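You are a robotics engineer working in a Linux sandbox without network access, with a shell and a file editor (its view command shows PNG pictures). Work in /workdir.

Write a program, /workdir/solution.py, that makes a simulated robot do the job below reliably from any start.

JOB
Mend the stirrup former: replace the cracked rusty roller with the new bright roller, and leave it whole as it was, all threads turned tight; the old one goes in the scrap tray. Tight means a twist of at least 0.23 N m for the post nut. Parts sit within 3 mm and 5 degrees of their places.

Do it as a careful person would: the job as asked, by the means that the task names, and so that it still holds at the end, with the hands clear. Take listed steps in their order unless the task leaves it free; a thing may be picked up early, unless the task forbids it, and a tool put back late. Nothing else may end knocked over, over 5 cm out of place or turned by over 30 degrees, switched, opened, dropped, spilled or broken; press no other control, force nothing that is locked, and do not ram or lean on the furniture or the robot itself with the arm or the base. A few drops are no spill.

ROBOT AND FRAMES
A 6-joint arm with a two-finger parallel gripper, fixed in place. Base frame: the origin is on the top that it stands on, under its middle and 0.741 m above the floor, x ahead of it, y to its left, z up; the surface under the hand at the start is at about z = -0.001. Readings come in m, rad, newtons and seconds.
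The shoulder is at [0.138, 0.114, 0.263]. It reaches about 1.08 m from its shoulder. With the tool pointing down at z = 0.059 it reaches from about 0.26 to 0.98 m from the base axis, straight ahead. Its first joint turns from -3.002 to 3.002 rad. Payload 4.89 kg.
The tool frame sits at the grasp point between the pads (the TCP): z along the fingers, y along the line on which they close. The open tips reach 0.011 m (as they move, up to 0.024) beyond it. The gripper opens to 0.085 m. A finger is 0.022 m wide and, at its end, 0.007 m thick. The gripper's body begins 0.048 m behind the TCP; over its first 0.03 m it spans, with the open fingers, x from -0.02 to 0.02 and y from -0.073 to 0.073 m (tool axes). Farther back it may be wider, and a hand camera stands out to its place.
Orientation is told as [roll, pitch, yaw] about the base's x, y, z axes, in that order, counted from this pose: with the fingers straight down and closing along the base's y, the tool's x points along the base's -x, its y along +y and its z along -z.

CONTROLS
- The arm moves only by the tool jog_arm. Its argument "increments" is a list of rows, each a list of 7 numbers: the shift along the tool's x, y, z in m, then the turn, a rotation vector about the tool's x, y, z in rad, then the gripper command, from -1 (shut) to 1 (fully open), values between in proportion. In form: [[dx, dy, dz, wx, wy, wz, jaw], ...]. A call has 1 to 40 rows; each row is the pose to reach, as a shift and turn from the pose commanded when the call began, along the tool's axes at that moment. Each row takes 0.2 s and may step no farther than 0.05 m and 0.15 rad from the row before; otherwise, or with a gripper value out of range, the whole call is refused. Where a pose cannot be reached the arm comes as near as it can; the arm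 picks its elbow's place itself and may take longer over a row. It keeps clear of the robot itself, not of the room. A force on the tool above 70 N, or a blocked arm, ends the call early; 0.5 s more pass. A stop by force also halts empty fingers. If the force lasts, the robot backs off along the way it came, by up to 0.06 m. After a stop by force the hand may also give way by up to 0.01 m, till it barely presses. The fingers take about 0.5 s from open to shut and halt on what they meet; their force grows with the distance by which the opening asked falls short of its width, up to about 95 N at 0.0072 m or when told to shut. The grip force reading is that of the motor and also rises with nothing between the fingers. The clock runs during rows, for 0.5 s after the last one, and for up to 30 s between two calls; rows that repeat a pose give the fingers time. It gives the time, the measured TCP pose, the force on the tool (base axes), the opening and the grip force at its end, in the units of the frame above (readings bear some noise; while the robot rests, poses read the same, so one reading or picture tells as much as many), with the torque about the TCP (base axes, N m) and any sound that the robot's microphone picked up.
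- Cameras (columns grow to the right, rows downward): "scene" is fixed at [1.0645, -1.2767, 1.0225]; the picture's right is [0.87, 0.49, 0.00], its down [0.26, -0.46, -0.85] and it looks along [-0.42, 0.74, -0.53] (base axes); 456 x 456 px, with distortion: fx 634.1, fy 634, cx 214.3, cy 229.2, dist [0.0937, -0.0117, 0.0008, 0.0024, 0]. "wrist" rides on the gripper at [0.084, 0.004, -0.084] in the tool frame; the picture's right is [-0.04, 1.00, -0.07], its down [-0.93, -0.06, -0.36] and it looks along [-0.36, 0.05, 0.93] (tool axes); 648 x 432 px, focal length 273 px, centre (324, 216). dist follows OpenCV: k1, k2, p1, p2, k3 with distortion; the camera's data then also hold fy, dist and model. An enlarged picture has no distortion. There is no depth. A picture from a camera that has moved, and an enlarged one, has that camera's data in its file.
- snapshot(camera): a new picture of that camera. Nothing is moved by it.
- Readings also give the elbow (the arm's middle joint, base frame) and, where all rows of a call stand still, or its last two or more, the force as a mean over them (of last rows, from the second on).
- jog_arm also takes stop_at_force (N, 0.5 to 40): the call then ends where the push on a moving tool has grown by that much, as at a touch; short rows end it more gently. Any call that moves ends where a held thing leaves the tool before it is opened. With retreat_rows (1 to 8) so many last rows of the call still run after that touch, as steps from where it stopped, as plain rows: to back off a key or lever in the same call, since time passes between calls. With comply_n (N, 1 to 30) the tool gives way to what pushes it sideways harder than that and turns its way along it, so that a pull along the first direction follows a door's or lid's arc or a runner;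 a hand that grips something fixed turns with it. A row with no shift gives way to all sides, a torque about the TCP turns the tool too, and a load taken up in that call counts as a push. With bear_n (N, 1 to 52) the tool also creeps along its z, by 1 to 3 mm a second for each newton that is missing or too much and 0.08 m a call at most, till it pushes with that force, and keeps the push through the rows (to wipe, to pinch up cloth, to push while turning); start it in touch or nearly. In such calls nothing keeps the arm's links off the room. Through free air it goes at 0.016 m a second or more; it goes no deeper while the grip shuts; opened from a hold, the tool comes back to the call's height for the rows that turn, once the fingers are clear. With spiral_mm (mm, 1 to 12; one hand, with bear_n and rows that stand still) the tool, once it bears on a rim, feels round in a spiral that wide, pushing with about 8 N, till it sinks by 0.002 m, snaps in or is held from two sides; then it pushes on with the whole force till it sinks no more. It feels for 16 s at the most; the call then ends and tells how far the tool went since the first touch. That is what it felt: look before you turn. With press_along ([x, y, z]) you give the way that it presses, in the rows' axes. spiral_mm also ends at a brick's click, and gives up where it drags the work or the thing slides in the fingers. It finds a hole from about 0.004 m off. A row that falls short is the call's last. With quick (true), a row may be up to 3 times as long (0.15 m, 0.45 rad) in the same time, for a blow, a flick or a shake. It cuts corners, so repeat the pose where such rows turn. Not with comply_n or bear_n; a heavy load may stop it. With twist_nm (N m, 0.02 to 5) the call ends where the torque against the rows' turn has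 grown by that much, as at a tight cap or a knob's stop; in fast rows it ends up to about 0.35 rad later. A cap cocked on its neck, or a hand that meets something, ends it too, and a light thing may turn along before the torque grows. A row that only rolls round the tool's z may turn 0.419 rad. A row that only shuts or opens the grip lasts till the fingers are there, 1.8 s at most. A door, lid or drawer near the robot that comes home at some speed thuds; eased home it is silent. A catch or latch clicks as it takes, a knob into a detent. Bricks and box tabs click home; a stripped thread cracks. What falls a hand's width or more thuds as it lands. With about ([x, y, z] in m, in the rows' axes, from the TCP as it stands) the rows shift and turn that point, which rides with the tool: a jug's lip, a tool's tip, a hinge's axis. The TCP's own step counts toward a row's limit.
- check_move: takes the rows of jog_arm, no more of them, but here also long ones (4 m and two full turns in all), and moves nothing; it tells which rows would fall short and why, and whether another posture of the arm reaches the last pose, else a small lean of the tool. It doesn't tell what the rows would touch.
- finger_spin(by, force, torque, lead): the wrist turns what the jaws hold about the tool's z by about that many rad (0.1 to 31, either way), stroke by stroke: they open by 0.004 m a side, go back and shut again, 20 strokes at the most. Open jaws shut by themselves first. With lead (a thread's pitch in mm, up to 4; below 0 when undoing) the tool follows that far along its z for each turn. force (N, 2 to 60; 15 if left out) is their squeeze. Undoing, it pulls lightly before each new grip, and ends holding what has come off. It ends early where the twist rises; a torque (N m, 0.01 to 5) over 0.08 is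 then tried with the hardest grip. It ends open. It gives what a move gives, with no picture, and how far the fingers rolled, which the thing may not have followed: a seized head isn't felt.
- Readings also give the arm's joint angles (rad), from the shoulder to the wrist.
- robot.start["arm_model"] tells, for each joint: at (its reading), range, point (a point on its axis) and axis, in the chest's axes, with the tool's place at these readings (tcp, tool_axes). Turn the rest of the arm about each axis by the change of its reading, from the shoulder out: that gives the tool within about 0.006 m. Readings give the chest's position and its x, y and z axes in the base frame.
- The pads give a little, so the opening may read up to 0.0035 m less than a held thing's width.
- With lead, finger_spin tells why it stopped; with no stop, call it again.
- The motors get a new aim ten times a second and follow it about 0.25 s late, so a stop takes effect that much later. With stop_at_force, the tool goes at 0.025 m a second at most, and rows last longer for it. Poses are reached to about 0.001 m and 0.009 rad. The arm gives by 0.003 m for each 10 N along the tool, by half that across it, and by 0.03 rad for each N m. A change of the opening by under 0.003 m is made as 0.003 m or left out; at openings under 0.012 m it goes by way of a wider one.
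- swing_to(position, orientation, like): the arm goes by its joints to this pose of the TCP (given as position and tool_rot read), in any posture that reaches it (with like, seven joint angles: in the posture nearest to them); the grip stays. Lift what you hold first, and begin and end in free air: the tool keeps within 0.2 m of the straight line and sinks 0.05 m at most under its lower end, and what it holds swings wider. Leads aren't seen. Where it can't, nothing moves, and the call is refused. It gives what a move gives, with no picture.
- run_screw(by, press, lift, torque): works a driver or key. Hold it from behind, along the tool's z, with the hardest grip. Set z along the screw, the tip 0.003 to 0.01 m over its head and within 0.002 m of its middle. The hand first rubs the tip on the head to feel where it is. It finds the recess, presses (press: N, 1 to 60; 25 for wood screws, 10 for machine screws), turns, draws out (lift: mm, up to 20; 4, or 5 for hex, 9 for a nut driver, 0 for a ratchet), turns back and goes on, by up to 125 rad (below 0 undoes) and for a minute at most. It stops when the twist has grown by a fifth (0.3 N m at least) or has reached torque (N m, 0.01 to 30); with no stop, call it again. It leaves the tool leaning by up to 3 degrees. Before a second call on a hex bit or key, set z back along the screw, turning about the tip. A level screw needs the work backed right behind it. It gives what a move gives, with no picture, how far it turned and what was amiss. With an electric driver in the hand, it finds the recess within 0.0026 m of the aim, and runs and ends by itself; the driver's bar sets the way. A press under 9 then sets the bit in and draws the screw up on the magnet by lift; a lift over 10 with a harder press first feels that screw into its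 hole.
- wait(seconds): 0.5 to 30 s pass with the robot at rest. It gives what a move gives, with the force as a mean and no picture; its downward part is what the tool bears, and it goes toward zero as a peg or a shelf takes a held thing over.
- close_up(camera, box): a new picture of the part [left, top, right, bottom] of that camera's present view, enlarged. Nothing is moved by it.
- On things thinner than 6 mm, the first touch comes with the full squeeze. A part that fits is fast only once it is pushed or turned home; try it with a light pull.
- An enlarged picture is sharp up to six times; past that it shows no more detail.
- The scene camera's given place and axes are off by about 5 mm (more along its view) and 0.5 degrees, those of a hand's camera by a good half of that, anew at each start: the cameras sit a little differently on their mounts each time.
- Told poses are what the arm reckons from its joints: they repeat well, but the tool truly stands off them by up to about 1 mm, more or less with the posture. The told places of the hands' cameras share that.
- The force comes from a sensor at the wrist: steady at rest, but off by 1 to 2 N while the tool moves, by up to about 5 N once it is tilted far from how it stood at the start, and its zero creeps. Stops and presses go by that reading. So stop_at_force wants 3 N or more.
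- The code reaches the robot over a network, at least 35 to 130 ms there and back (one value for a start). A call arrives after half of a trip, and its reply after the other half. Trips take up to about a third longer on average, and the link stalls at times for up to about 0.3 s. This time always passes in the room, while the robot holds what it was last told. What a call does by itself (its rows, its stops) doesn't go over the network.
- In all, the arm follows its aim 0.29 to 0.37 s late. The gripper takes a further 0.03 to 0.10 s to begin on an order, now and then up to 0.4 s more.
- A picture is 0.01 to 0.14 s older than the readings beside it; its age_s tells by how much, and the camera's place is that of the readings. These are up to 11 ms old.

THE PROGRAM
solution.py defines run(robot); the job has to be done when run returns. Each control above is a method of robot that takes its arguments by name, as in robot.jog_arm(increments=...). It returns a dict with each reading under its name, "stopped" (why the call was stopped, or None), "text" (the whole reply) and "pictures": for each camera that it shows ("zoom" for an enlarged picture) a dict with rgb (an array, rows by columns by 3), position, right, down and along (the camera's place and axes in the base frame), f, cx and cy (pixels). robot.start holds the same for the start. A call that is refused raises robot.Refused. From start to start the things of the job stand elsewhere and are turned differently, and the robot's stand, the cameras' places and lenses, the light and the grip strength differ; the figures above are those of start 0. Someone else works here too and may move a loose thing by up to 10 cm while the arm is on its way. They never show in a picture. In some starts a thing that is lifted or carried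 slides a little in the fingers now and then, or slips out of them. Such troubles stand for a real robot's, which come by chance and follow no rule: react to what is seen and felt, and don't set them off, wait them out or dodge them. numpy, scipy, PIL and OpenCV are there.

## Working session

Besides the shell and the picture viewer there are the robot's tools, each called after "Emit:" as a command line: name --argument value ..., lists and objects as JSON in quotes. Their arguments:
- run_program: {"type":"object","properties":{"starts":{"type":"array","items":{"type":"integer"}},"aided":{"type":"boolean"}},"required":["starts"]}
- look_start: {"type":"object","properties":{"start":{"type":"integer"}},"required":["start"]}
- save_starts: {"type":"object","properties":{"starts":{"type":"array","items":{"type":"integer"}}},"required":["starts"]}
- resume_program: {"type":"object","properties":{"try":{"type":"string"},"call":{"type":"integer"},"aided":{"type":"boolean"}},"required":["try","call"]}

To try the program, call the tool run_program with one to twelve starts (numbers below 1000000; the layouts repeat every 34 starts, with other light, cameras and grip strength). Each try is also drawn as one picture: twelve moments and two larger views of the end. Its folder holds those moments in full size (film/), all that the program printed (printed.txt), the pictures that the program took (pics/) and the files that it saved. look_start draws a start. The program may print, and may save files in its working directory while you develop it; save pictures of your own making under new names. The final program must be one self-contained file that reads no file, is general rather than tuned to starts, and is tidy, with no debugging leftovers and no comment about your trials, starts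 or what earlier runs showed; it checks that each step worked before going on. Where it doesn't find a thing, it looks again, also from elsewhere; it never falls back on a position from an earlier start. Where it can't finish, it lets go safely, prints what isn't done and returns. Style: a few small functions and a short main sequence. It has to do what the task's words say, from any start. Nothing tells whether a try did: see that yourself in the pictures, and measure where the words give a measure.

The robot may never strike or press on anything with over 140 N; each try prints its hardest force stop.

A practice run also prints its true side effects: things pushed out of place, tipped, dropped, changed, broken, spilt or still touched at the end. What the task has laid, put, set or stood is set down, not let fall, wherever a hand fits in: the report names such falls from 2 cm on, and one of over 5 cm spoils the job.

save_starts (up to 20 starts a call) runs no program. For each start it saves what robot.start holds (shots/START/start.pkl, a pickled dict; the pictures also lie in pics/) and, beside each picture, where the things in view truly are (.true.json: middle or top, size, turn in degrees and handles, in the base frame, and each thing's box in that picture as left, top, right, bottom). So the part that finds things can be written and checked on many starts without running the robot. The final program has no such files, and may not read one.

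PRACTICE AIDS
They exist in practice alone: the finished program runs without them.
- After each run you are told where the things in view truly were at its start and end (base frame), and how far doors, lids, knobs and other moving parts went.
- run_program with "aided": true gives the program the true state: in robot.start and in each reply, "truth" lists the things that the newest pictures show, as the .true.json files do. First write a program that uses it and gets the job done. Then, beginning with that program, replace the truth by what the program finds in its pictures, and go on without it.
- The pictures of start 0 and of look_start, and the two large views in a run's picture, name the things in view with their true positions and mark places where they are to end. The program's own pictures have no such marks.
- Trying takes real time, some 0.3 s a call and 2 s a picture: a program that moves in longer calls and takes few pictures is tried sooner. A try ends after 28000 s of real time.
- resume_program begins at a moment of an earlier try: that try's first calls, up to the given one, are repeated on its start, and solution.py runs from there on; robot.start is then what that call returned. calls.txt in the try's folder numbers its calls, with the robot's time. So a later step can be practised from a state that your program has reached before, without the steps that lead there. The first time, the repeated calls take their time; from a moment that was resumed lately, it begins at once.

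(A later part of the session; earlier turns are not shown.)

View /workdir/dev/t.png

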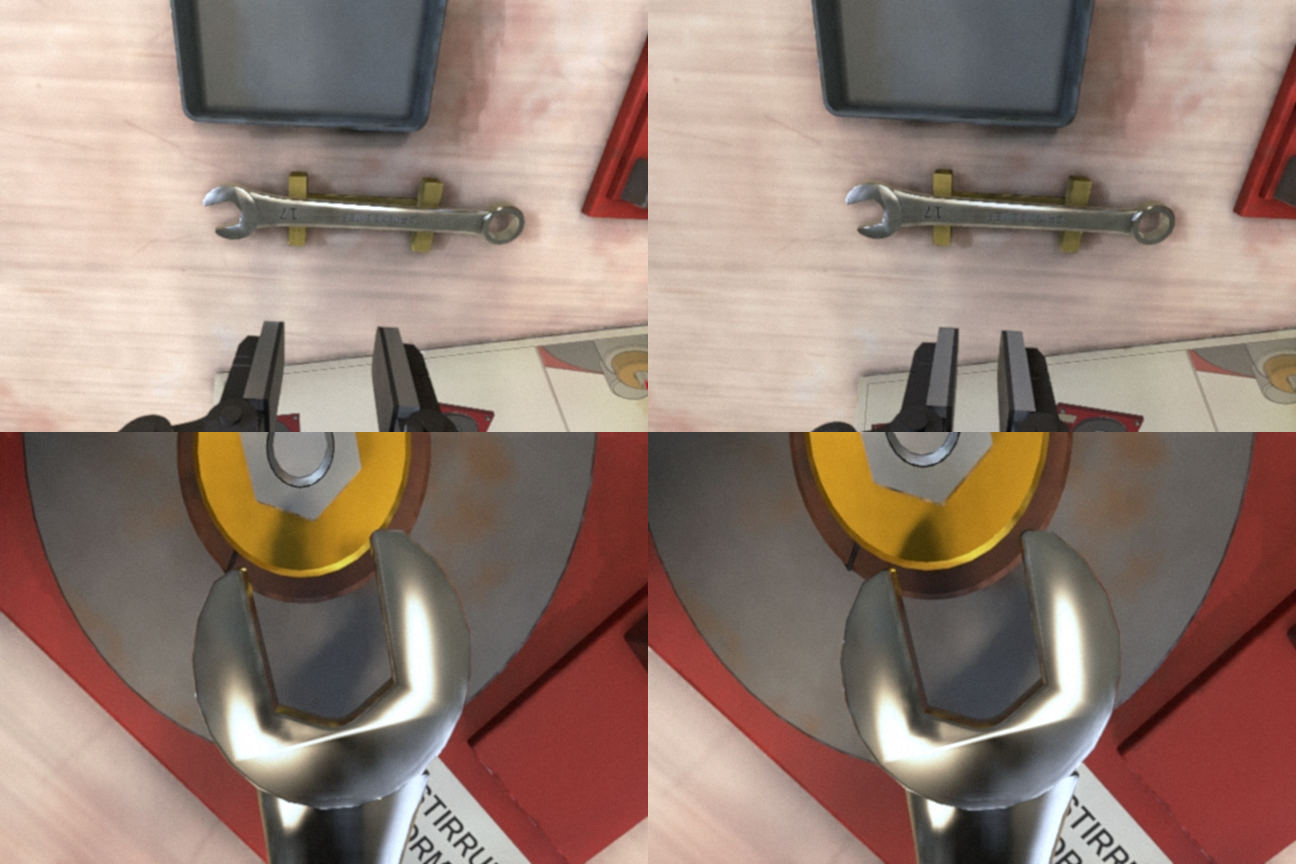

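```bash
cd /workdir && ls && ls dev && cat dev/main.py
```

```text
dev
pics
runs
shots
solution.py
start0
aided1.py
aided2.py
aided3.py
build.py
cal.pkl
ds.py
geo.py
geo2.py
geo3.py
hand.py
head.py
m_scene_0.png
m_scene_1.png
m_scene_2.png
m_wrist_0.png
m_wrist_1.png
m_wrist_2.png
main.py
models.py
mont.py
rect.py
summ.py
summ2.py
t.png
t_cal.py
t_col.py
t_det.py
t_red.py
tile.py
vision.py
wrap.py
x_span.py
"""Mend the stirrup former: nut and collar off, old roller into the tray, new roller on, collar on, nut tight."""
import cv2
import numpy as np
from scipy.optimize import least_squares
from scipy.spatial.transform import Rotation

X, Y, Z = np.eye(3)
DOWN = np.diag([-1.0, 1.0, -1.0])
LOW, HIGH = 0.122, 0.33                  # heights of the TCP over the bench: to carry, and to pass over everything
ROLLER_SEAT, COLLAR_SEAT, NUT_SEAT = 0.037, 0.060, 0.070    # heights of the parts' middles on the post
NUT_START = 0.078                        # height of the nut's middle where its thread begins
BITE = 0.003                             # the fingertips reach this far below the middle of what they grip
WRIST_RANGE = 2.93
SEEN = 0.3                               # least edge score of a thing that is really there


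class Setback(Exception):
    """A step did not work out."""


# ---------------------------------------------------------------- shapes

def turn(angle, axis=Z):
    """Rotation matrix (or a stack of them) about an axis."""
    return Rotation.from_rotvec(np.multiply.outer(angle, axis)).as_matrix()


def wrap(angle, period=2 * np.pi):
    return (angle + period / 2) % period - period / 2


def heading(vector):
    return np.arctan2(vector[1], vector[0])


def flat_size(vectors):
    return np.hypot(vectors[..., 0], vectors[..., 1])


def tilt(axes):
    return np.arccos(min(1.0, abs(axes[2, 2])))


def circle(radius, sides=36, at=(0, 0), phase=0.0):
    angle = phase + np.arange(sides) * 2 * np.pi / sides
    return np.c_[np.cos(angle), np.sin(angle)] * radius + at


def box(x0, x1, y0, y1):
    return np.array([[x0, y0], [x1, y0], [x1, y1], [x0, y1]])


def rim(outline, z, gap=1.0, facing=1, walled=False):
    """Edge samples along a closed outline: rows of point, tangent, two face normals and a smooth flag."""
    rows = []
    for a, b in zip(outline, np.roll(outline, -1, 0)):
        length = np.linalg.norm(b - a)
        along = np.r_[(b - a) / length, 0]
        wall = np.cross(along, Z) if walled else facing * Z
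        count = max(1, round(length / gap))
        rows += [np.r_[a + (b - a) * (k + 0.5) / count, z, along, facing * Z, wall, 0] for k in range(count)]
    return np.array(rows)


def rims(outline, z, gap=1.0, walled=False):
    """The same outline on the upper and the lower face."""
    return np.vstack([rim(outline, side * z, gap, side, walled) for side in (1, -1)])


def prism(outline, half, gap):
    """Edge samples of an upright prism; of a many-sided one's wall only the outline shows."""
    sides = np.roll(outline, -1, 0) - outline
    normals = np.c_[sides[:, 1], -sides[:, 0], np.zeros(len(sides))]
    count = round(2 * half / gap)
    upright = [np.r_[corner, half * ((2 * k + 1) / count - 1), Z, one, other, len(outline) > 8]
               for corner, one, other in zip(outline, np.roll(normals, 1, 0), normals) for k in range(count)]
    return np.vstack([rims(outline, half, gap, True), upright])


def sleeve(radius, half, bore, bevel):
    """Edge samples of a chamfered round part with a bevelled bore."""
    return np.vstack([prism(circle(radius), half - 0.001, 0.004), rims(circle(radius - 0.001), half),
                      rims(circle(bore + bevel, 18), half), rims(circle(bore, 18), half - bevel)])


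FORMER = np.vstack([rim(box(-0.0844, 0.1246, -0.0746, 0.0746), 0.012, 0.008),       # plate, about the post's foot
                    rim(box(0.0685, 0.1148, -0.0476, -0.0176), 0.012, 0.008),       # label
                    rim(box(0.0746, 0.115, 0.0315, 0.056), 0.044, 0.008),           # stop block
                    rim(box(-0.186, -0.058, -0.0135, 0.0135) @ turn(0.206)[:2, :2], 0.023, 0.008),   # lever
                    rim(circle(0.062), 0.0205),                                     # disc
                    rim(circle(0.013, 12, (-0.008, 0.045)), 0.046),                 # pin
                    rim(circle(0.018, 18), 0.065)])                                 # top of the stack
TRAY = np.vstack([prism(box(-0.069, 0.069, -0.054, 0.054), 0.017, 0.008),
                  rim(box(-0.066, 0.066, -0.051, 0.051), -0.013, 0.016)])
ROLLER = sleeve(0.023, 0.016, 0.0103, 0.0015)
COLLAR = sleeve(0.018, 0.006, 0.0053, 0.001)
NUT = np.vstack([prism(circle(0.0098, 6, phase=np.pi / 6), 0.004, 0.0015), rims(circle(0.005, 18), 0.004)])
JAW_SEAT, JAW_AXES = np.array([0.0713, 0.0007, 0]), turn(0.28)      # the open jaw, from where the spanner is held
SLOT = np.array([[0.0135, 0.0087], [-0.005, 0.0087], [-0.0097, 0.0015]])
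SHANK = np.array([[-0.1, 0.008], [-0.02, 0.0086], [0.03, 0.0096], [0.05, 0.012]])
JAW = rims(np.vstack([circle(0.019, 18, (-0.0027, 0))[2:-1], SLOT * [1, -1], SLOT[::-1]]) @ JAW_AXES[:2, :2].T
           + JAW_SEAT[:2], 0.0032, 0.003, True)
SPANNER = np.vstack([JAW, rims(np.vstack([SHANK * [1, -1], SHANK[::-1]]), 0, 0.005),
                     *[rims(circle(radius, 12, (-0.1138, 0)), 0.005) for radius in (0.0138, 0.0098)]])


def swivels(count, period=2 * np.pi, axes=np.eye(3)):
    return list(turn(np.arange(count) * period / count) @ axes)


LEANING = [axes for lean in (0.5, 1.0, np.pi / 2) for axes in swivels(16, axes=turn(lean, Y))]


# ---------------------------------------------------------------- seeing

def edge_field(rgb, sigma):
    """Edges as a two-channel field: the doubled gradient angle, scaled by the local contrast."""
    image = cv2.GaussianBlur(np.sqrt(rgb.astype(np.float32) + 4), (0, 0), sigma)
    gx, gy = cv2.Sobel(image, -1, 1, 0), cv2.Sobel(image, -1, 0, 1)
    field = np.dstack([(gx * gx - gy * gy).sum(2), 2 * (gx * gy).sum(2)])
    size = np.sqrt(np.linalg.norm(field, axis=2)) + 1e-6
    peak = cv2.dilate(size, np.ones((5, 5), np.uint8))
    return field / (size * (peak + 2 * np.median(size) + 0.3))[..., None]


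def edge_code(step):
    """What the edge field holds on an edge that runs along this step in the picture."""
    du, dv = np.moveaxis(step, -1, 0)
    return np.stack([dv * dv - du * du, -2 * du * dv], -1) / (du * du + dv * dv + 1e-12)[..., None]


def sample(image, uv):
    return cv2.remap(image, uv.astype(np.float32), None, cv2.INTER_LINEAR)


def visible(edges, eye):
    """Which edge samples face the eye, given in the shape's own frame."""
    sight = eye[..., None, :] - edges[:, :3]
    one, other = (sight * edges[:, 6:9]).sum(-1) > 0, (sight * edges[:, 9:12]).sum(-1) > 0
    return np.where(edges[:, 12] > 0, one ^ other, one | other)


class View:
    """A picture with its camera, corrected by a shift and a turn in the camera's own axes."""

    def __init__(self, picture, mount=np.zeros(6)):
        self.picture, self.rgb, self.fields = picture, picture["rgb"], {}
        axes = np.array([picture[key] for key in ("right", "down", "along")])
        self.eye = picture["position"] + mount[:3] @ axes
        self.axes = Rotation.from_rotvec(mount[3:]).as_matrix() @ axes

    def local(self, points):
        return (points - self.eye) @ self.axes.T

    def project(self, points):
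        pic, local = self.picture, self.local(points)
        xy = np.clip(local[..., :2] / np.maximum(local[..., 2:], 1e-3), -2, 2)
        if "dist" in pic:
            r2 = np.minimum((xy * xy).sum(-1, keepdims=True), 1.0)
            xy = xy * (1 + r2 * (pic["dist"][0] + r2 * pic["dist"][1]))
        return xy * [pic["f"], pic.get("fy", pic["f"])] + [pic["cx"] - 0.5, pic["cy"] - 0.5]

    def pixel_size(self, point):
        return max(self.local(point)[2], 0.02) / self.picture["f"]

    def from_above(self, middle, half, cell):
        """The level plane through middle as a map: its image, where it is in view, and its points."""
        steps = np.arange(-round(half / cell), round(half / cell) + 1) * cell
        points = middle + steps[None, :, None] * X + steps[:, None, None] * Y
        uv, last = self.project(points), np.array(self.rgb.shape[1::-1]) - 1
        smooth = cv2.GaussianBlur(self.rgb, (0, 0), max(0.3, 0.4 * cell / self.pixel_size(middle)))
        return sample(smooth, np.clip(uv, 0, last)), ((uv > 0) & (uv < last)).all(-1), points

    def field(self, blur):
        if blur not in self.fields:
            self.fields[blur] = cv2.GaussianBlur(self.field(0), (0, 0), blur) if blur else edge_field(self.rgb, 1.2)
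        return self.fields[blur]

    def match(self, edges, places, axes, blur=0):
        """How well a shape's edges lie on the picture's, for each of many poses."""
        shown = visible(edges, np.einsum("nji,nj->ni", axes, self.eye - places))
        edges, shown = edges[shown.any(0)], shown[:, shown.any(0)]
        points = places[:, None] + edges[:, :3] @ axes.transpose(0, 2, 1)
        uv = self.project(points)
        code = edge_code(self.project(points + 1e-4 * edges[:, 3:6] @ axes.transpose(0, 2, 1)) - uv)
        return ((sample(self.field(blur), uv) * code).sum(-1) * shown).sum(1) / np.maximum(shown.sum(1), 1)

    def warmth(self, points):
        """How much redder than blue the picture is at these points."""
        red, _, blue = np.median(sample(self.rgb, self.project(points)[None])[0], 0) + 1
        return (red - blue) / (red + blue)


def propose(view, edges, stances, middle, half, cell):
    """Slide a shape, in each of its stances, over a level square about middle: the three likeliest poses."""
    rise = np.median(edges[visible(edges, view.eye - middle), 2]) * Z
    plane = middle + rise
    image, inside, points = view.from_above(plane, half + np.abs(edges[:, :3]).max(), cell)
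    field = cv2.GaussianBlur(edge_field(image, 0.7), (0, 0), 0.7) * inside[..., None]

    def cast(spots):
        sight = spots - view.eye
        return (view.eye + sight * (plane[2] - view.eye[2]) / sight[:, 2:] - plane)[:, :2] / cell

    maps = []
    for axes in stances:
        shown = edges[visible(edges, (view.eye - middle) @ axes)]
        spots = middle + shown[:, :3] @ axes.T
        cells = np.round(cast(spots)).astype(int)
        reach = np.abs(cells).max()
        kernel = np.zeros((2 * reach + 1, 2 * reach + 1, 2), np.float32)
        code = edge_code(cast(spots + 1e-4 * shown[:, 3:6] @ axes.T) - cast(spots))
        np.add.at(kernel, (cells[:, 1] + reach, cells[:, 0] + reach), code / len(shown))
        maps.append(sum(cv2.filter2D(field[..., k], -1, kernel[..., k], borderType=cv2.BORDER_CONSTANT) for k in (0, 1)))
    scores, stance = np.max(maps, 0), np.argmax(maps, 0)
    scores[np.abs(points - plane).max(-1) > half] = -1
    poses = []
    for _ in range(3):
        best = np.unravel_index(scores.argmax(), scores.shape)
        poses.append((points[best] - rise, stances[stance[best]]))
        scores[flat_size(points - points[best]) < 6 * cell] = -1
    return poses


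def fit(views, edges, place, axes, slack, level=False):
    """Improve a pose that is about slack (m) off, from coarse to fine. Gives place, axes and score."""
    random = np.random.default_rng(0)
    sight = (place - views[0].eye) / np.linalg.norm(place - views[0].eye)
    scale = slack * np.diag([1, 1, 1, *np.array([not level, not level, 1]) * 1.5 / np.abs(edges[:, :3]).max()])
    scale[:3, :3] += 2 * slack * np.outer(sight, sight)
    mean, spread = np.zeros(6), np.eye(6)

    def poses(amounts):
        steps = amounts @ scale
        return place + steps[:, :3], Rotation.from_rotvec(steps[:, 3:]).as_matrix() @ axes

    for width in slack * np.array([0.6, 0.25, 0.1, 0]):
        blurs = [round(width / view.pixel_size(place), 1) for view in views]
        for _ in range(4):
            amounts = mean + random.standard_normal((150, 6)) @ np.linalg.cholesky(spread).T
            scores = sum(view.match(edges, *poses(amounts), blur * (blur > 0.6)) for view, blur in zip(views, blurs))
            best = amounts[np.argsort(-scores)[:20]]
            spread = 0.35 * spread + 0.65 * (best - mean).T @ (best - mean) / len(best)
            mean = best.mean(0)
    places, turned = poses(mean[None])
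    return places[0], turned[0], min(view.match(edges, places, turned)[0] for view in views)


class Thing:
    """Something on the bench: its shape, the ways it may lie, its colour and, once seen, its pose."""

    def __init__(self, name, edges, stances, warmth=(-1, 1), width=0.0):
        self.name, self.edges, self.stances, self.warmth, self.width = name, edges, stances, warmth, width
        self.radius, self.half = flat_size(edges).max(), edges[:, 2].max()
        self.place, self.axes = None, np.eye(3)

    def points(self):
        return self.place + self.edges[:, :3] @ self.axes.T

    def glimpse(self, view, middles, half):
        """The best pose about one of these middles in a picture, as place and axes; None if it is not there."""
        cell = np.clip(self.radius / 12, 0.0008, 0.003)
        guesses = [guess for middle in middles for guess in propose(view, self.edges, self.stances, middle, half, cell)]
        poses = sorted((fit([view], self.edges, *guess, cell) for guess in guesses), key=lambda pose: -pose[2])
        for place, axes, score in poses:
            face = np.c_[circle(0.74 * self.radius), np.full(36, np.copysign(self.half, axes[2, 2]))]
            if score > SEEN and self.warmth[0] < view.warmth(place + face @ axes.T) < self.warmth[1]:
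                return place, axes
        return None


def redness(view):
    """A map of the reachable bench by how red it looks, and its points."""
    image, inside, points = view.from_above(np.zeros(3), 0.8, 0.005)
    red, green, blue = np.moveaxis(image + 8.0, -1, 0)
    scores = cv2.GaussianBlur(np.log(np.maximum(red / np.maximum(green, blue), 1)) ** 2 * inside, (0, 0), 14)
    return np.where((np.abs(flat_size(points) - 0.53) < 0.25) & (points[..., 0] > 0), scores, -1), points


def solve_mount(views, places):
    """The correction of the hand camera under which all views see one thing in the same place."""
    def errors(guess):
        rows = [guess[:3] / 0.003, guess[3:6] / 0.005]
        for view, place in zip(views, places):
            seen, meant = view.local(place), View(view.picture, guess[:6]).local(guess[6:])
            rows.append((seen - meant * [seen[2] / meant[2], seen[2] / meant[2], 1]) / [0.0001, 0.0001, 0.002])
        return np.concatenate(rows)

    solved = least_squares(errors, np.r_[np.zeros(6), places[-1]], x_scale=0.001).x
    return solved[:6], solved[6:]


# ---------------------------------------------------------------- moving

def tool_axes(yaw, pitch):
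    return turn(yaw) @ turn(pitch, Y) @ DOWN


def tip_reach(opening):
    """How far the fingertips stand beyond the TCP at this opening."""
    return np.sqrt(0.0575 ** 2 - (opening / 2 - 0.0055) ** 2) - 0.033


def easy_yaw(place):
< truncated lines 345-513 >
...nd(place)
        hand.mount, self.collar.place = solve_mount(views, places)
        views = [View(view.picture, hand.mount) for view in views[1:]]
        guess = propose(views[0], NUT, swivels(6, np.pi / 3), self.collar.place + 0.01 * Z, 0.004, 0.0005)[0]
        self.nut.place, self.nut.axes, score = fit(views, NUT, *guess, 0.0006, True)
        if score < SEEN:
            raise Setback("the nut was not seen on the post")
        self.post = np.r_[self.nut.place[:2], self.collar.place[2] - COLLAR_SEAT]
        self.gauge_height(views[0].axes @ Z)

    def gauge_height(self, camera_up):
        """Touch the collar on both sides of the nut, and shift all that was seen to the height felt."""
        hand = self.hand
        hand.opening = 0.026
        reach = COLLAR_SEAT + self.collar.half + tip_reach(hand.opening)
        self.travel(self.post, reach + 0.02, self.choose_grasp(self.nut, self.nut.place, self.nut.axes)[0])
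        if not hand.feel(self.over(self.post, reach - 0.018)):
            raise Setback("the collar was not felt")
        error = hand.at[2] + 0.0003 - reach - self.post[2]
        hand.mount[:3] += error * camera_up
        self.post, self.nut.place, self.collar.place = (p + error * Z for p in (self.post, self.nut.place, self.collar.place))
        self.former.place, self.old.place = self.post, self.over(self.post, ROLLER_SEAT)

    def examine(self, thing, height=LOW):
        """Measure a thing from two sides where it is thought to be; true if it is there."""
        aside = self.bench(0.05 + 0.35 * height, 0) - self.post
        self.hover(thing.place + np.copysign(1, aside @ thing.place) * aside, min(HIGH, height + 0.07))
        views = [self.hand.look(thing.place, thing.radius + 0.03)]
        pose = thing.glimpse(views[0], [thing.place], 0.025)
        if pose is None:
            return False
        self.hover(pose[0], height + 0.5 * (thing.radius > 0.05) * thing.radius)
        views.append(self.hand.look(pose[0], thing.radius + 0.015))
        place, axes, score = fit(views, thing.edges, *pose, 0.0015)
        if score < SEEN or not -0.005 < place[2] - self.post[2] < 0.1:
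            return False
        thing.place, thing.axes = place, axes
        return True

    def search(self, thing):
        """Look over the bench piece by piece, outward from where the thing is expected."""
        expected = self.bench(0.22, -0.03) if thing.place is None else self.over(thing.place, 0)
        spots = [expected + 0.17 * np.array([x, y, 0]) for x in range(-2, 3) for y in range(-2, 3)]
        for spot in sorted(spots, key=lambda spot: flat_size(spot - expected)):
            if 0.22 < flat_size(spot) < 0.95 and flat_size(spot - self.bench(0.1, -0.05)) < 0.42:
                self.hover(spot, HIGH)
                view = self.hand.look(spot, 0.1 + thing.radius)
                levels = [0.013] if thing is self.spanner else [0] if thing is self.tray else [0, 0.025, 0.055]
                pose = thing.glimpse(view, [spot + (level + thing.half) * Z for level in levels], 0.1)
                if pose is not None:
                    thing.place = pose[0]
                    if self.examine(thing, HIGH - 0.02) and self.examine(thing):
                        return
        thing.place = None
        raise Setback(f"the {thing.name} was not found")

    def locate(self, thing):
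        if thing.place is None or not self.examine(thing):
            self.search(thing)

    def survey(self):
        """Find the loose things, and rate the bench in front of the former as a place to put parts."""
        for thing in self.tray, self.new:
            self.persist(self.locate, thing, tries=2)
        middle = self.bench(0.05, -0.15)
        self.hover(middle, HIGH)
        image, inside, points = self.hand.look(middle, 0.4).from_above(middle, 0.25, 0.004)
        grey = cv2.GaussianBlur(np.log(image + 20.0), (0, 0), 1)
        marks = np.hypot(cv2.Sobel(grey, -1, 1, 0), cv2.Sobel(grey, -1, 0, 1)).max(2) + ~inside
        clutter = cv2.dilate(marks, cv2.getStructuringElement(cv2.MORPH_ELLIPSE, (21, 21)))
        usable = ((points - self.post) @ (self.bench(0, 1) - self.post) < 0) & (np.abs(flat_size(points) - 0.58) < 0.27)
        cost = flat_size(points - self.post) + 0.3 * np.maximum(clutter - 0.3, 0)
        self.spots = points[usable][np.argsort(cost[usable])]

    def free_spot(self, part):
        """Where the part's middle would be on the best empty piece of bench."""
        points = self.obstacles(part)
        for spot in self.spots:
            if flat_size(points - spot).min() > 0.05 and flat_size(spot - self.bench(0.02, 0)) > 0.1:
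                return spot + part.half * Z
        raise Setback("there is no free place on the bench")

    # ------------------------------------------------------------ handling

    def choose_grasp(self, thing, place, axes):
        """The yaw and the place of the TCP that suit a thing in this pose and keep the hand clear."""
        if thing is self.spanner:
            best, period = heading(-axes[:, 0]), 2 * np.pi
        elif tilt(axes) > 0.15:
            best, period = heading(axes[:, 2]), np.pi
        elif thing is self.nut:
            best, period = heading(axes[:, 1]), np.pi / 3
        else:
            best, period = self.front, np.pi / 18
        points = self.obstacles(thing)
        points = points[flat_size(points - place) > thing.width / 2 + 0.001]

        def merit(yaw, tips):
            return (min(clearance(points, tips, yaw, thing.width + 0.014), 0.008) - 0.3 * flat_size(tips - place)
                    - 0.02 * abs(wrap(yaw - best, period)) - 0.002 * abs(wrap(yaw - self.front)))

        options = [(yaw, place - BITE * Z + turn(yaw) @ [shift, 0, 0]) for yaw in best + np.arange(36) * np.pi / 18
                   for shift in (0, -0.005, 0.005) if abs(wrap(yaw - easy_yaw(place))) < WRIST_RANGE]
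        yaw, tips = max(options, key=lambda option: merit(*option))
        return yaw, tips + tip_reach(thing.width) * Z

    def straddle(self, thing):
        """Bring the open fingers down on both sides of a thing."""
        hand = self.hand
        yaw, place = self.choose_grasp(thing, thing.place, thing.axes)
        hand.opening = thing.width + 0.014
        self.travel(place, LOW, yaw)
        above = place + (thing.half + 0.012) * Z
        if (hand.feel(above, 0.005) or hand.feel(place, 0.002)) and hand.at[2] > place[2] + 0.002:
            sides = np.outer([-1, 1], hand.axes[:, 1]) * (hand.opening / 2 + 0.004)
            self.bumps = np.vstack([self.bumps, hand.at + sides - tip_reach(hand.opening) * Z])
            raise Setback(f"the fingers met something beside the {thing.name}")

    def take(self, thing):
        """Find a thing and grip it, unless it is in the hand already."""
        if self.hand.load is thing:
            return
        self.locate(thing)
        if thing is self.nut and self.on_post(thing):
            self.unscrew()
        else:
            self.straddle(thing)
            self.hand.grip(0)
        if not -0.004 < self.hand.width - thing.width < 0.005:
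            raise Setback(f"the {thing.name} was not gripped")
        self.hand.load = thing

    def held_pose(self, thing):
        """Where the thing in the hand is, counted from the TCP, and how it is turned."""
        hand = self.hand
        meant = hand.at + hand.axes[:, 2] * (tip_reach(thing.width) - BITE)
        place, axes = thing.glimpse(hand.look(meant, thing.radius + 0.012), [meant], 0.008) or (meant, thing.axes)
        return place - hand.at, axes

    def let_go(self):
        hand = self.hand
        thing, hand.load = hand.load, None
        hand.grip(hand.width + 0.014)
        thing.place = hand.at + hand.axes[:, 2] * (tip_reach(thing.width) - BITE)

    def set_aside(self):
        """Put what is held on the bench, tipping a part that lay on its side so that it settles on a face."""
        hand, thing = self.hand, self.hand.load
        spot = self.free_spot(thing)
        pitch = 0.85 * (tilt(thing.axes) > 0.75)
        self.travel(spot, LOW, easy_yaw(spot) + np.pi / 2 if pitch else self.front, pitch)
        hand.feel(self.over(spot, 0.01), 0.002)
        self.let_go()

    def put(self, thing, place, axes=np.eye(3)):
        """Carry the thing in the hand to a place and lower it there until it rests."""
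        hand, threading = self.hand, flat_size(place - self.post) < 0.001
        if tilt(thing.axes) < 0.15:
            self.travel(place, LOW, self.choose_grasp(thing, place, axes)[0])
            offset, thing.axes = self.held_pose(thing)
        if tilt(thing.axes) > 0.15 or threading and (tilt(thing.axes) > 0.07 or flat_size(offset) > 0.003):
            self.set_aside()
            raise Setback(f"the {thing.name} was not square in the fingers")
        goal = place - offset
        hand.move(self.over(goal, LOW))
        if not hand.feel(goal + 0.005 * Z, 0.002 if threading else 0.004):
            hand.feel(goal - 0.005 * Z)
        if threading and hand.at[2] > goal[2] + 0.002:
            hand.follow([hand.pose] * 3, bear_n=10, spiral_mm=4)
        if abs(hand.at[2] - goal[2]) > 0.004:
            self.bumps = np.vstack([self.bumps, hand.at + offset]) if not threading else self.bumps
            raise Setback(f"the {thing.name} did not come to rest where it should")

    def on_post(self, part):
        return flat_size(part.place - self.post) < 0.003 and tilt(part.axes) < 0.15

    def confirm(self, thing, place, within):
        if not self.examine(thing) or flat_size(thing.place - place) > within or abs(thing.place[2] - place[2]) > 0.003:
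            raise Setback(f"the {thing.name} is not in its place")

    # ------------------------------------------------------------ the nut

    def spin(self, way, torque):
        """Turn the nut between the fingers along its thread, on (1) or off (-1), until something stops it."""
        for _ in range(6):
            reason = self.hand.note(self.robot.finger_spin(by=31 * way, force=25, torque=torque, lead=1.5 * way))
            if reason:
                return reason
        return ""

    def unscrew(self):
        """Spin the nut off; if it is too tight for the fingers, start it with the spanner."""
        self.straddle(self.nut)
        if "come off" not in self.spin(-1, 1.5):
            self.persist(self.locate, self.spanner, tries=2)
            rest = self.spanner.place, self.spanner.axes
            try:
                self.persist(self.use_spanner)
            finally:
                self.persist(self.return_spanner, *rest)
            raise Setback("the nut needed the spanner")
        self.hand.opening = 0

    def use_spanner(self):
        """Slide the open jaw onto the nut and turn it by a twelfth of a turn."""
        hand, swing, back = self.hand, 0.55, 0.03
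        self.take(self.spanner)
        flipped = turn(np.pi, X) if self.spanner.axes[2, 2] < 0 else np.eye(3)
        crank = heading(flipped @ JAW_AXES[:, 0])

        def awkwardness(way):
            tails = [self.post - turn(way - crank + angle) @ X * 0.1 for angle in (0, swing)]
            return max(max((tail - self.post) @ (self.bench(0, 1) - self.post), 0.33 - flat_size(tail),
                           abs(wrap(heading(tail - self.post) - easy_yaw(tail))) - 2.5) for tail in tails)

        way = min(heading(self.nut.axes[:, 1]) + np.arange(6) * np.pi / 3, key=awkwardness)
        forward = turn(way) @ X
        self.travel(self.post - back * forward - turn(way - crank) @ flipped @ JAW_SEAT, LOW, way - crank + np.pi)
        for rise in 0.015, 0:
            place = hand.at - Z * (tip_reach(self.spanner.width) - BITE)
            axes = turn(hand.pose[3] + np.pi) @ flipped
            place, axes, score = fit([hand.look(place + axes @ JAW_SEAT, 0.03)], JAW, place, axes, 0.002)
            if score < SEEN:
                raise Setback("the spanner's jaw was not seen")
            twist = wrap(way - heading(axes @ JAW_AXES[:, 0]))
            offset = turn(twist) @ (place + axes @ JAW_SEAT - hand.at)
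            seated = self.nut.place + 0.0012 * Z - offset
            hand.move(seated - back * forward + rise * Z, hand.pose[3] + twist, step=0.01)
        hand.feel(seated + 0.002 * forward, force=8)
        if (seated - hand.at) @ forward < 0.004:
            start = hand.pose.copy()
            hand.follow([np.r_[self.post + turn(angle) @ (start[:3] - self.post), start[3] + angle, 0]
                         for angle in np.linspace(0, swing, 21)[1:]], stop_at_force=35)
            forward = turn(hand.pose[3] - start[3]) @ forward
        hand.move(hand.pose[:3] - back * forward, step=0.005)

    def return_spanner(self, place, axes):
        self.take(self.spanner)
        self.put(self.spanner, place, axes)
        self.let_go()
        self.confirm(self.spanner, place, 0.02)

    # ------------------------------------------------------------ the steps

    def park(self, part):
        self.take(part)
        place = self.free_spot(part)
        self.put(part, place)
        self.let_go()
        self.confirm(part, place, 0.02)

    def scrap(self):
        if not self.hand.load:
            self.locate(self.tray)
        self.take(self.old)
        place = self.over(self.tray.place, 0.004 + self.old.half)
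        self.put(self.old, place)
        self.let_go()
        self.confirm(self.old, place, 0.03)

    def fit_on(self, part, seat):
        self.take(part)
        self.put(part, self.over(self.post, seat))
        self.let_go()
        self.confirm(part, self.over(self.post, seat), 0.002)

    def screw_on(self):
        self.take(self.nut)
        self.put(self.nut, self.over(self.post, NUT_START))
        self.hand.load = None
        reason = self.spin(1, 0.4)
        self.hand.opening, self.nut.place = 0.031, self.over(self.post, NUT_SEAT)
        if "rose to the torque" not in reason:
            raise Setback("the nut did not come tight")
        self.confirm(self.nut, self.over(self.post, NUT_SEAT), 0.002)


def run(robot):
    job = Job(robot)
    steps = [("find the former", job.find_former),
             ("measure the post", job.calibrate),
             ("find the tray and the new roller", job.survey),
             ("take off the nut", lambda: job.park(job.nut)),
             ("take off the collar", lambda: job.park(job.collar)),
             ("put the old roller in the tray", job.scrap),
             ("fit the new roller", lambda: job.fit_on(job.new, ROLLER_SEAT)),
             ("fit the collar", lambda: job.fit_on(job.collar, COLLAR_SEAT)),
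             ("screw the nut on tight", job.screw_on)]
    try:
        while steps:
            job.persist(steps[0][1])
            steps.pop(0)
        print("The former is mended.")
    except (Setback, robot.Refused) as reason:
        print(f"Gave up ({reason}). Not done: {'; '.join(name for name, _ in steps)}.")
        if job.hand.load:
            job.set_aside()
    job.get_clear()
    job.travel(job.hand.pose, 0.22)
```

```bash
cd /workdir && cat dev/wrap.py dev/build.py dev/ds.py; ls runs
```

```text
# ---- development logging ----
import pickle as _pk, time as _time, builtins as _b
_LOG = open('log.txt', 'w'); _DATA = []; TRUTH = {}
np.set_printoptions(precision=2, suppress=True, linewidth=200)
def log(*a): _b.print(*a, file=_LOG, flush=True)
def print(*a): log('PRINT', *a); _b.print(*a)
_NAMES = {'nut':'post nut','collar':'brass collar','rusty roller':'cracked rusty roller','bright roller':'bright roller','scrap tray':'scrap tray','spanner':'combination spanner'}
def _err(thing, place, axes):
    t = TRUTH.get(_NAMES.get(thing.name))
    if not t: return 'at %s tilt %.1f' % (place*1e3, np.degrees(tilt(axes)))
    c = np.array(t['centre']) + (0.02*turn(np.radians(t['yaw']))[:,0] if thing.name=='spanner' else 0)
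    return 'err %s tilt %.1f (true %s)' % ((place-c)*1e3, np.degrees(tilt(axes)), t['tilt'])
_fit = fit; _S = []
def fit(*a):
    r = _fit(*a); _S.append(r[2]); return r
_glimpse = Thing.glimpse
def _g(self, view, middles, half):
    _S.clear(); t=_time.process_time(); r = _glimpse(self, view, middles, half)
    if _DATA: _DATA[-1].update(thing=self.name, middles=middles, half=half, mount=_JOB[0].hand.mount.copy(), post=_JOB[0].post.copy())
    w = None if r is None else view.warmth(r[0] + np.c_[circle(0.74*self.radius), np.full(36, np.copysign(self.half, r[1][2,2]))] @ r[1].T)
    log('  GLIMPSE', self.name, 'half', half, np.sort(_S)[::-1][:5], 'none' if r is None else _err(self, *r)+' warm %.2f'%w, '%.1fs'%(_time.process_time()-t)); return r
Thing.glimpse = _g
_JOB = []
def _trace(name):
    f = getattr(Job, name)
    def g(self, *a, **k):
        _JOB[:] = [self]; _S.clear()
        if name not in ('examine',): log('>', name, *[getattr(x, 'name', x) for x in a[:1]])
        r = f(self, *a, **k)
        if name == 'examine': log('  EXAMINE', a[0].name, r, 'score %.2f' % _S[-1], _err(a[0], a[0].place, a[0].axes))
        if name == 'find_former': log('  FORMER', np.array(_S), self.post*1e3)
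        if name == 'gauge_height': log('  CAL', self.hand.mount*1e3, _err(self.nut, self.nut.place, self.nut.axes), 'post', self.post*1e3)
        if name == 'held_pose': log('  HELD', a[0].name, r[0] @ self.hand.axes*1e3, 'tilt %.1f' % np.degrees(tilt(r[1])))
        if name == 'put': log('  PUT', a[0].name)
        return r
    setattr(Job, name, g)
for _n in 'find_former calibrate gauge_height examine search survey straddle held_pose set_aside put unscrew use_spanner return_spanner park scrap fit_on screw_on'.split():
    if hasattr(Job, _n): _trace(_n)
class _Spy:
    def __init__(s, robot):
        s._r, s.start, s.Refused, s.n, s.last = robot, robot.start, robot.Refused, 0, robot.start
        for t in robot.start.get('truth', []): TRUTH[t['name']] = t
    def __getattr__(s, name):
        def call(**kw):
            r = getattr(s._r, name)(**kw); s.n += 1
            k = {a: (b if a != 'increments' else '%d rows %s' % (len(b), np.round(b[-1], 4).tolist())) for a, b in kw.items()}
            for t in r.get('truth', []): TRUTH[t['name']] = t
            if 'position' in r: s.last = r
            if name in ('snapshot', 'close_up'):
                for cam, p in r['pictures'].items():
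                    p = dict(p); p['png'] = cv2.imencode('.png', p.pop('rgb'))[1]
                    _DATA.append(dict(tag=str(s.n), cam=cam, pic=p, truth=dict(TRUTH), pos=s.last['position'], rot=s.last['tool_rot'], width=s.last['width']))
                log(s.n, name, k, r.get('position'))
            else:
                log(s.n, name, *k.values(), '-> t', r.get('time_s'), 'p', r.get('position'), 'r', r.get('tool_rot'), 'F', r.get('ft_force'), 'T', r.get('torque'), 'w', r.get('width'), 'g', r.get('finger_force'), (r.get('stopped') or '')[:200])
                known = ('time_s','position','tool_rot','ft_force','torque','width','finger_force','joint angles','elbow','chest','joints allow','truth','mean force','stopped','stops so far')
                for l in r['text'].split('\n'):
                    if not l.startswith(known): log('     |', l[:300])
            return r
        return call
_run = run
def run(robot):
    try: _run(_Spy(robot))
    finally: _pk.dump(_DATA, open('data.pkl', 'wb'))
import sys,re
src=''
for f in sys.argv[1:]:
    t=open('dev/'+f+'.py').read()
    src+=re.sub(r'^from (vision|models|hand) import \*\n','\n',t,flags=re.M)
open('solution.py','w').write(src)
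import pickle,glob,cv2,numpy as np
def load(pat):
    out={}
    for f in sorted(glob.glob(f'runs/{pat}/data.pkl')):
        out[f.split('/')[1]]=pickle.load(open(f,'rb'))
    return out
def pic(e):
    p=dict(e['pic']); p['rgb']=cv2.imdecode(p.pop('png'),1); return p
def tile(ims,cols,out='dev/t.png',scale=1,labels=None):
    h=max(i.shape[0] for i in ims); w=max(i.shape[1] for i in ims); T=[]
    for k,i in enumerate(ims):
        t=np.zeros((h,w,3),np.uint8); t[:i.shape[0],:i.shape[1]]=i[:,:,::-1] if i.ndim==3 else i[:,:,None]
        t=cv2.resize(t,None,fx=scale,fy=scale,interpolation=cv2.INTER_AREA)
        if labels: cv2.putText(t,str(labels[k]),(3,13),0,0.45,(0,255,255),1)
        T.append(t)
    while len(T)%cols: T.append(np.zeros_like(T[0]))
    cv2.imwrite(out,np.vstack([np.hstack(T[i:i+cols]) for i in range(0,len(T),cols)]))
003_start0
004_start0
005_start0
006_start0
007_start0
009_start1
009_start14
009_start26
009_start3
009_start5
009_start9
010_start1
010_start10
010_start11
010_start14
010_start2
010_start4
010_start5
010_start6
010_start7
010_start8
011_start8
012_start12
012_start13
012_start16
012_start22
012_start23
012_start28
012_start31
012_start42
012_start5
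012_start76
013_start8
014_start0
014_start8
```

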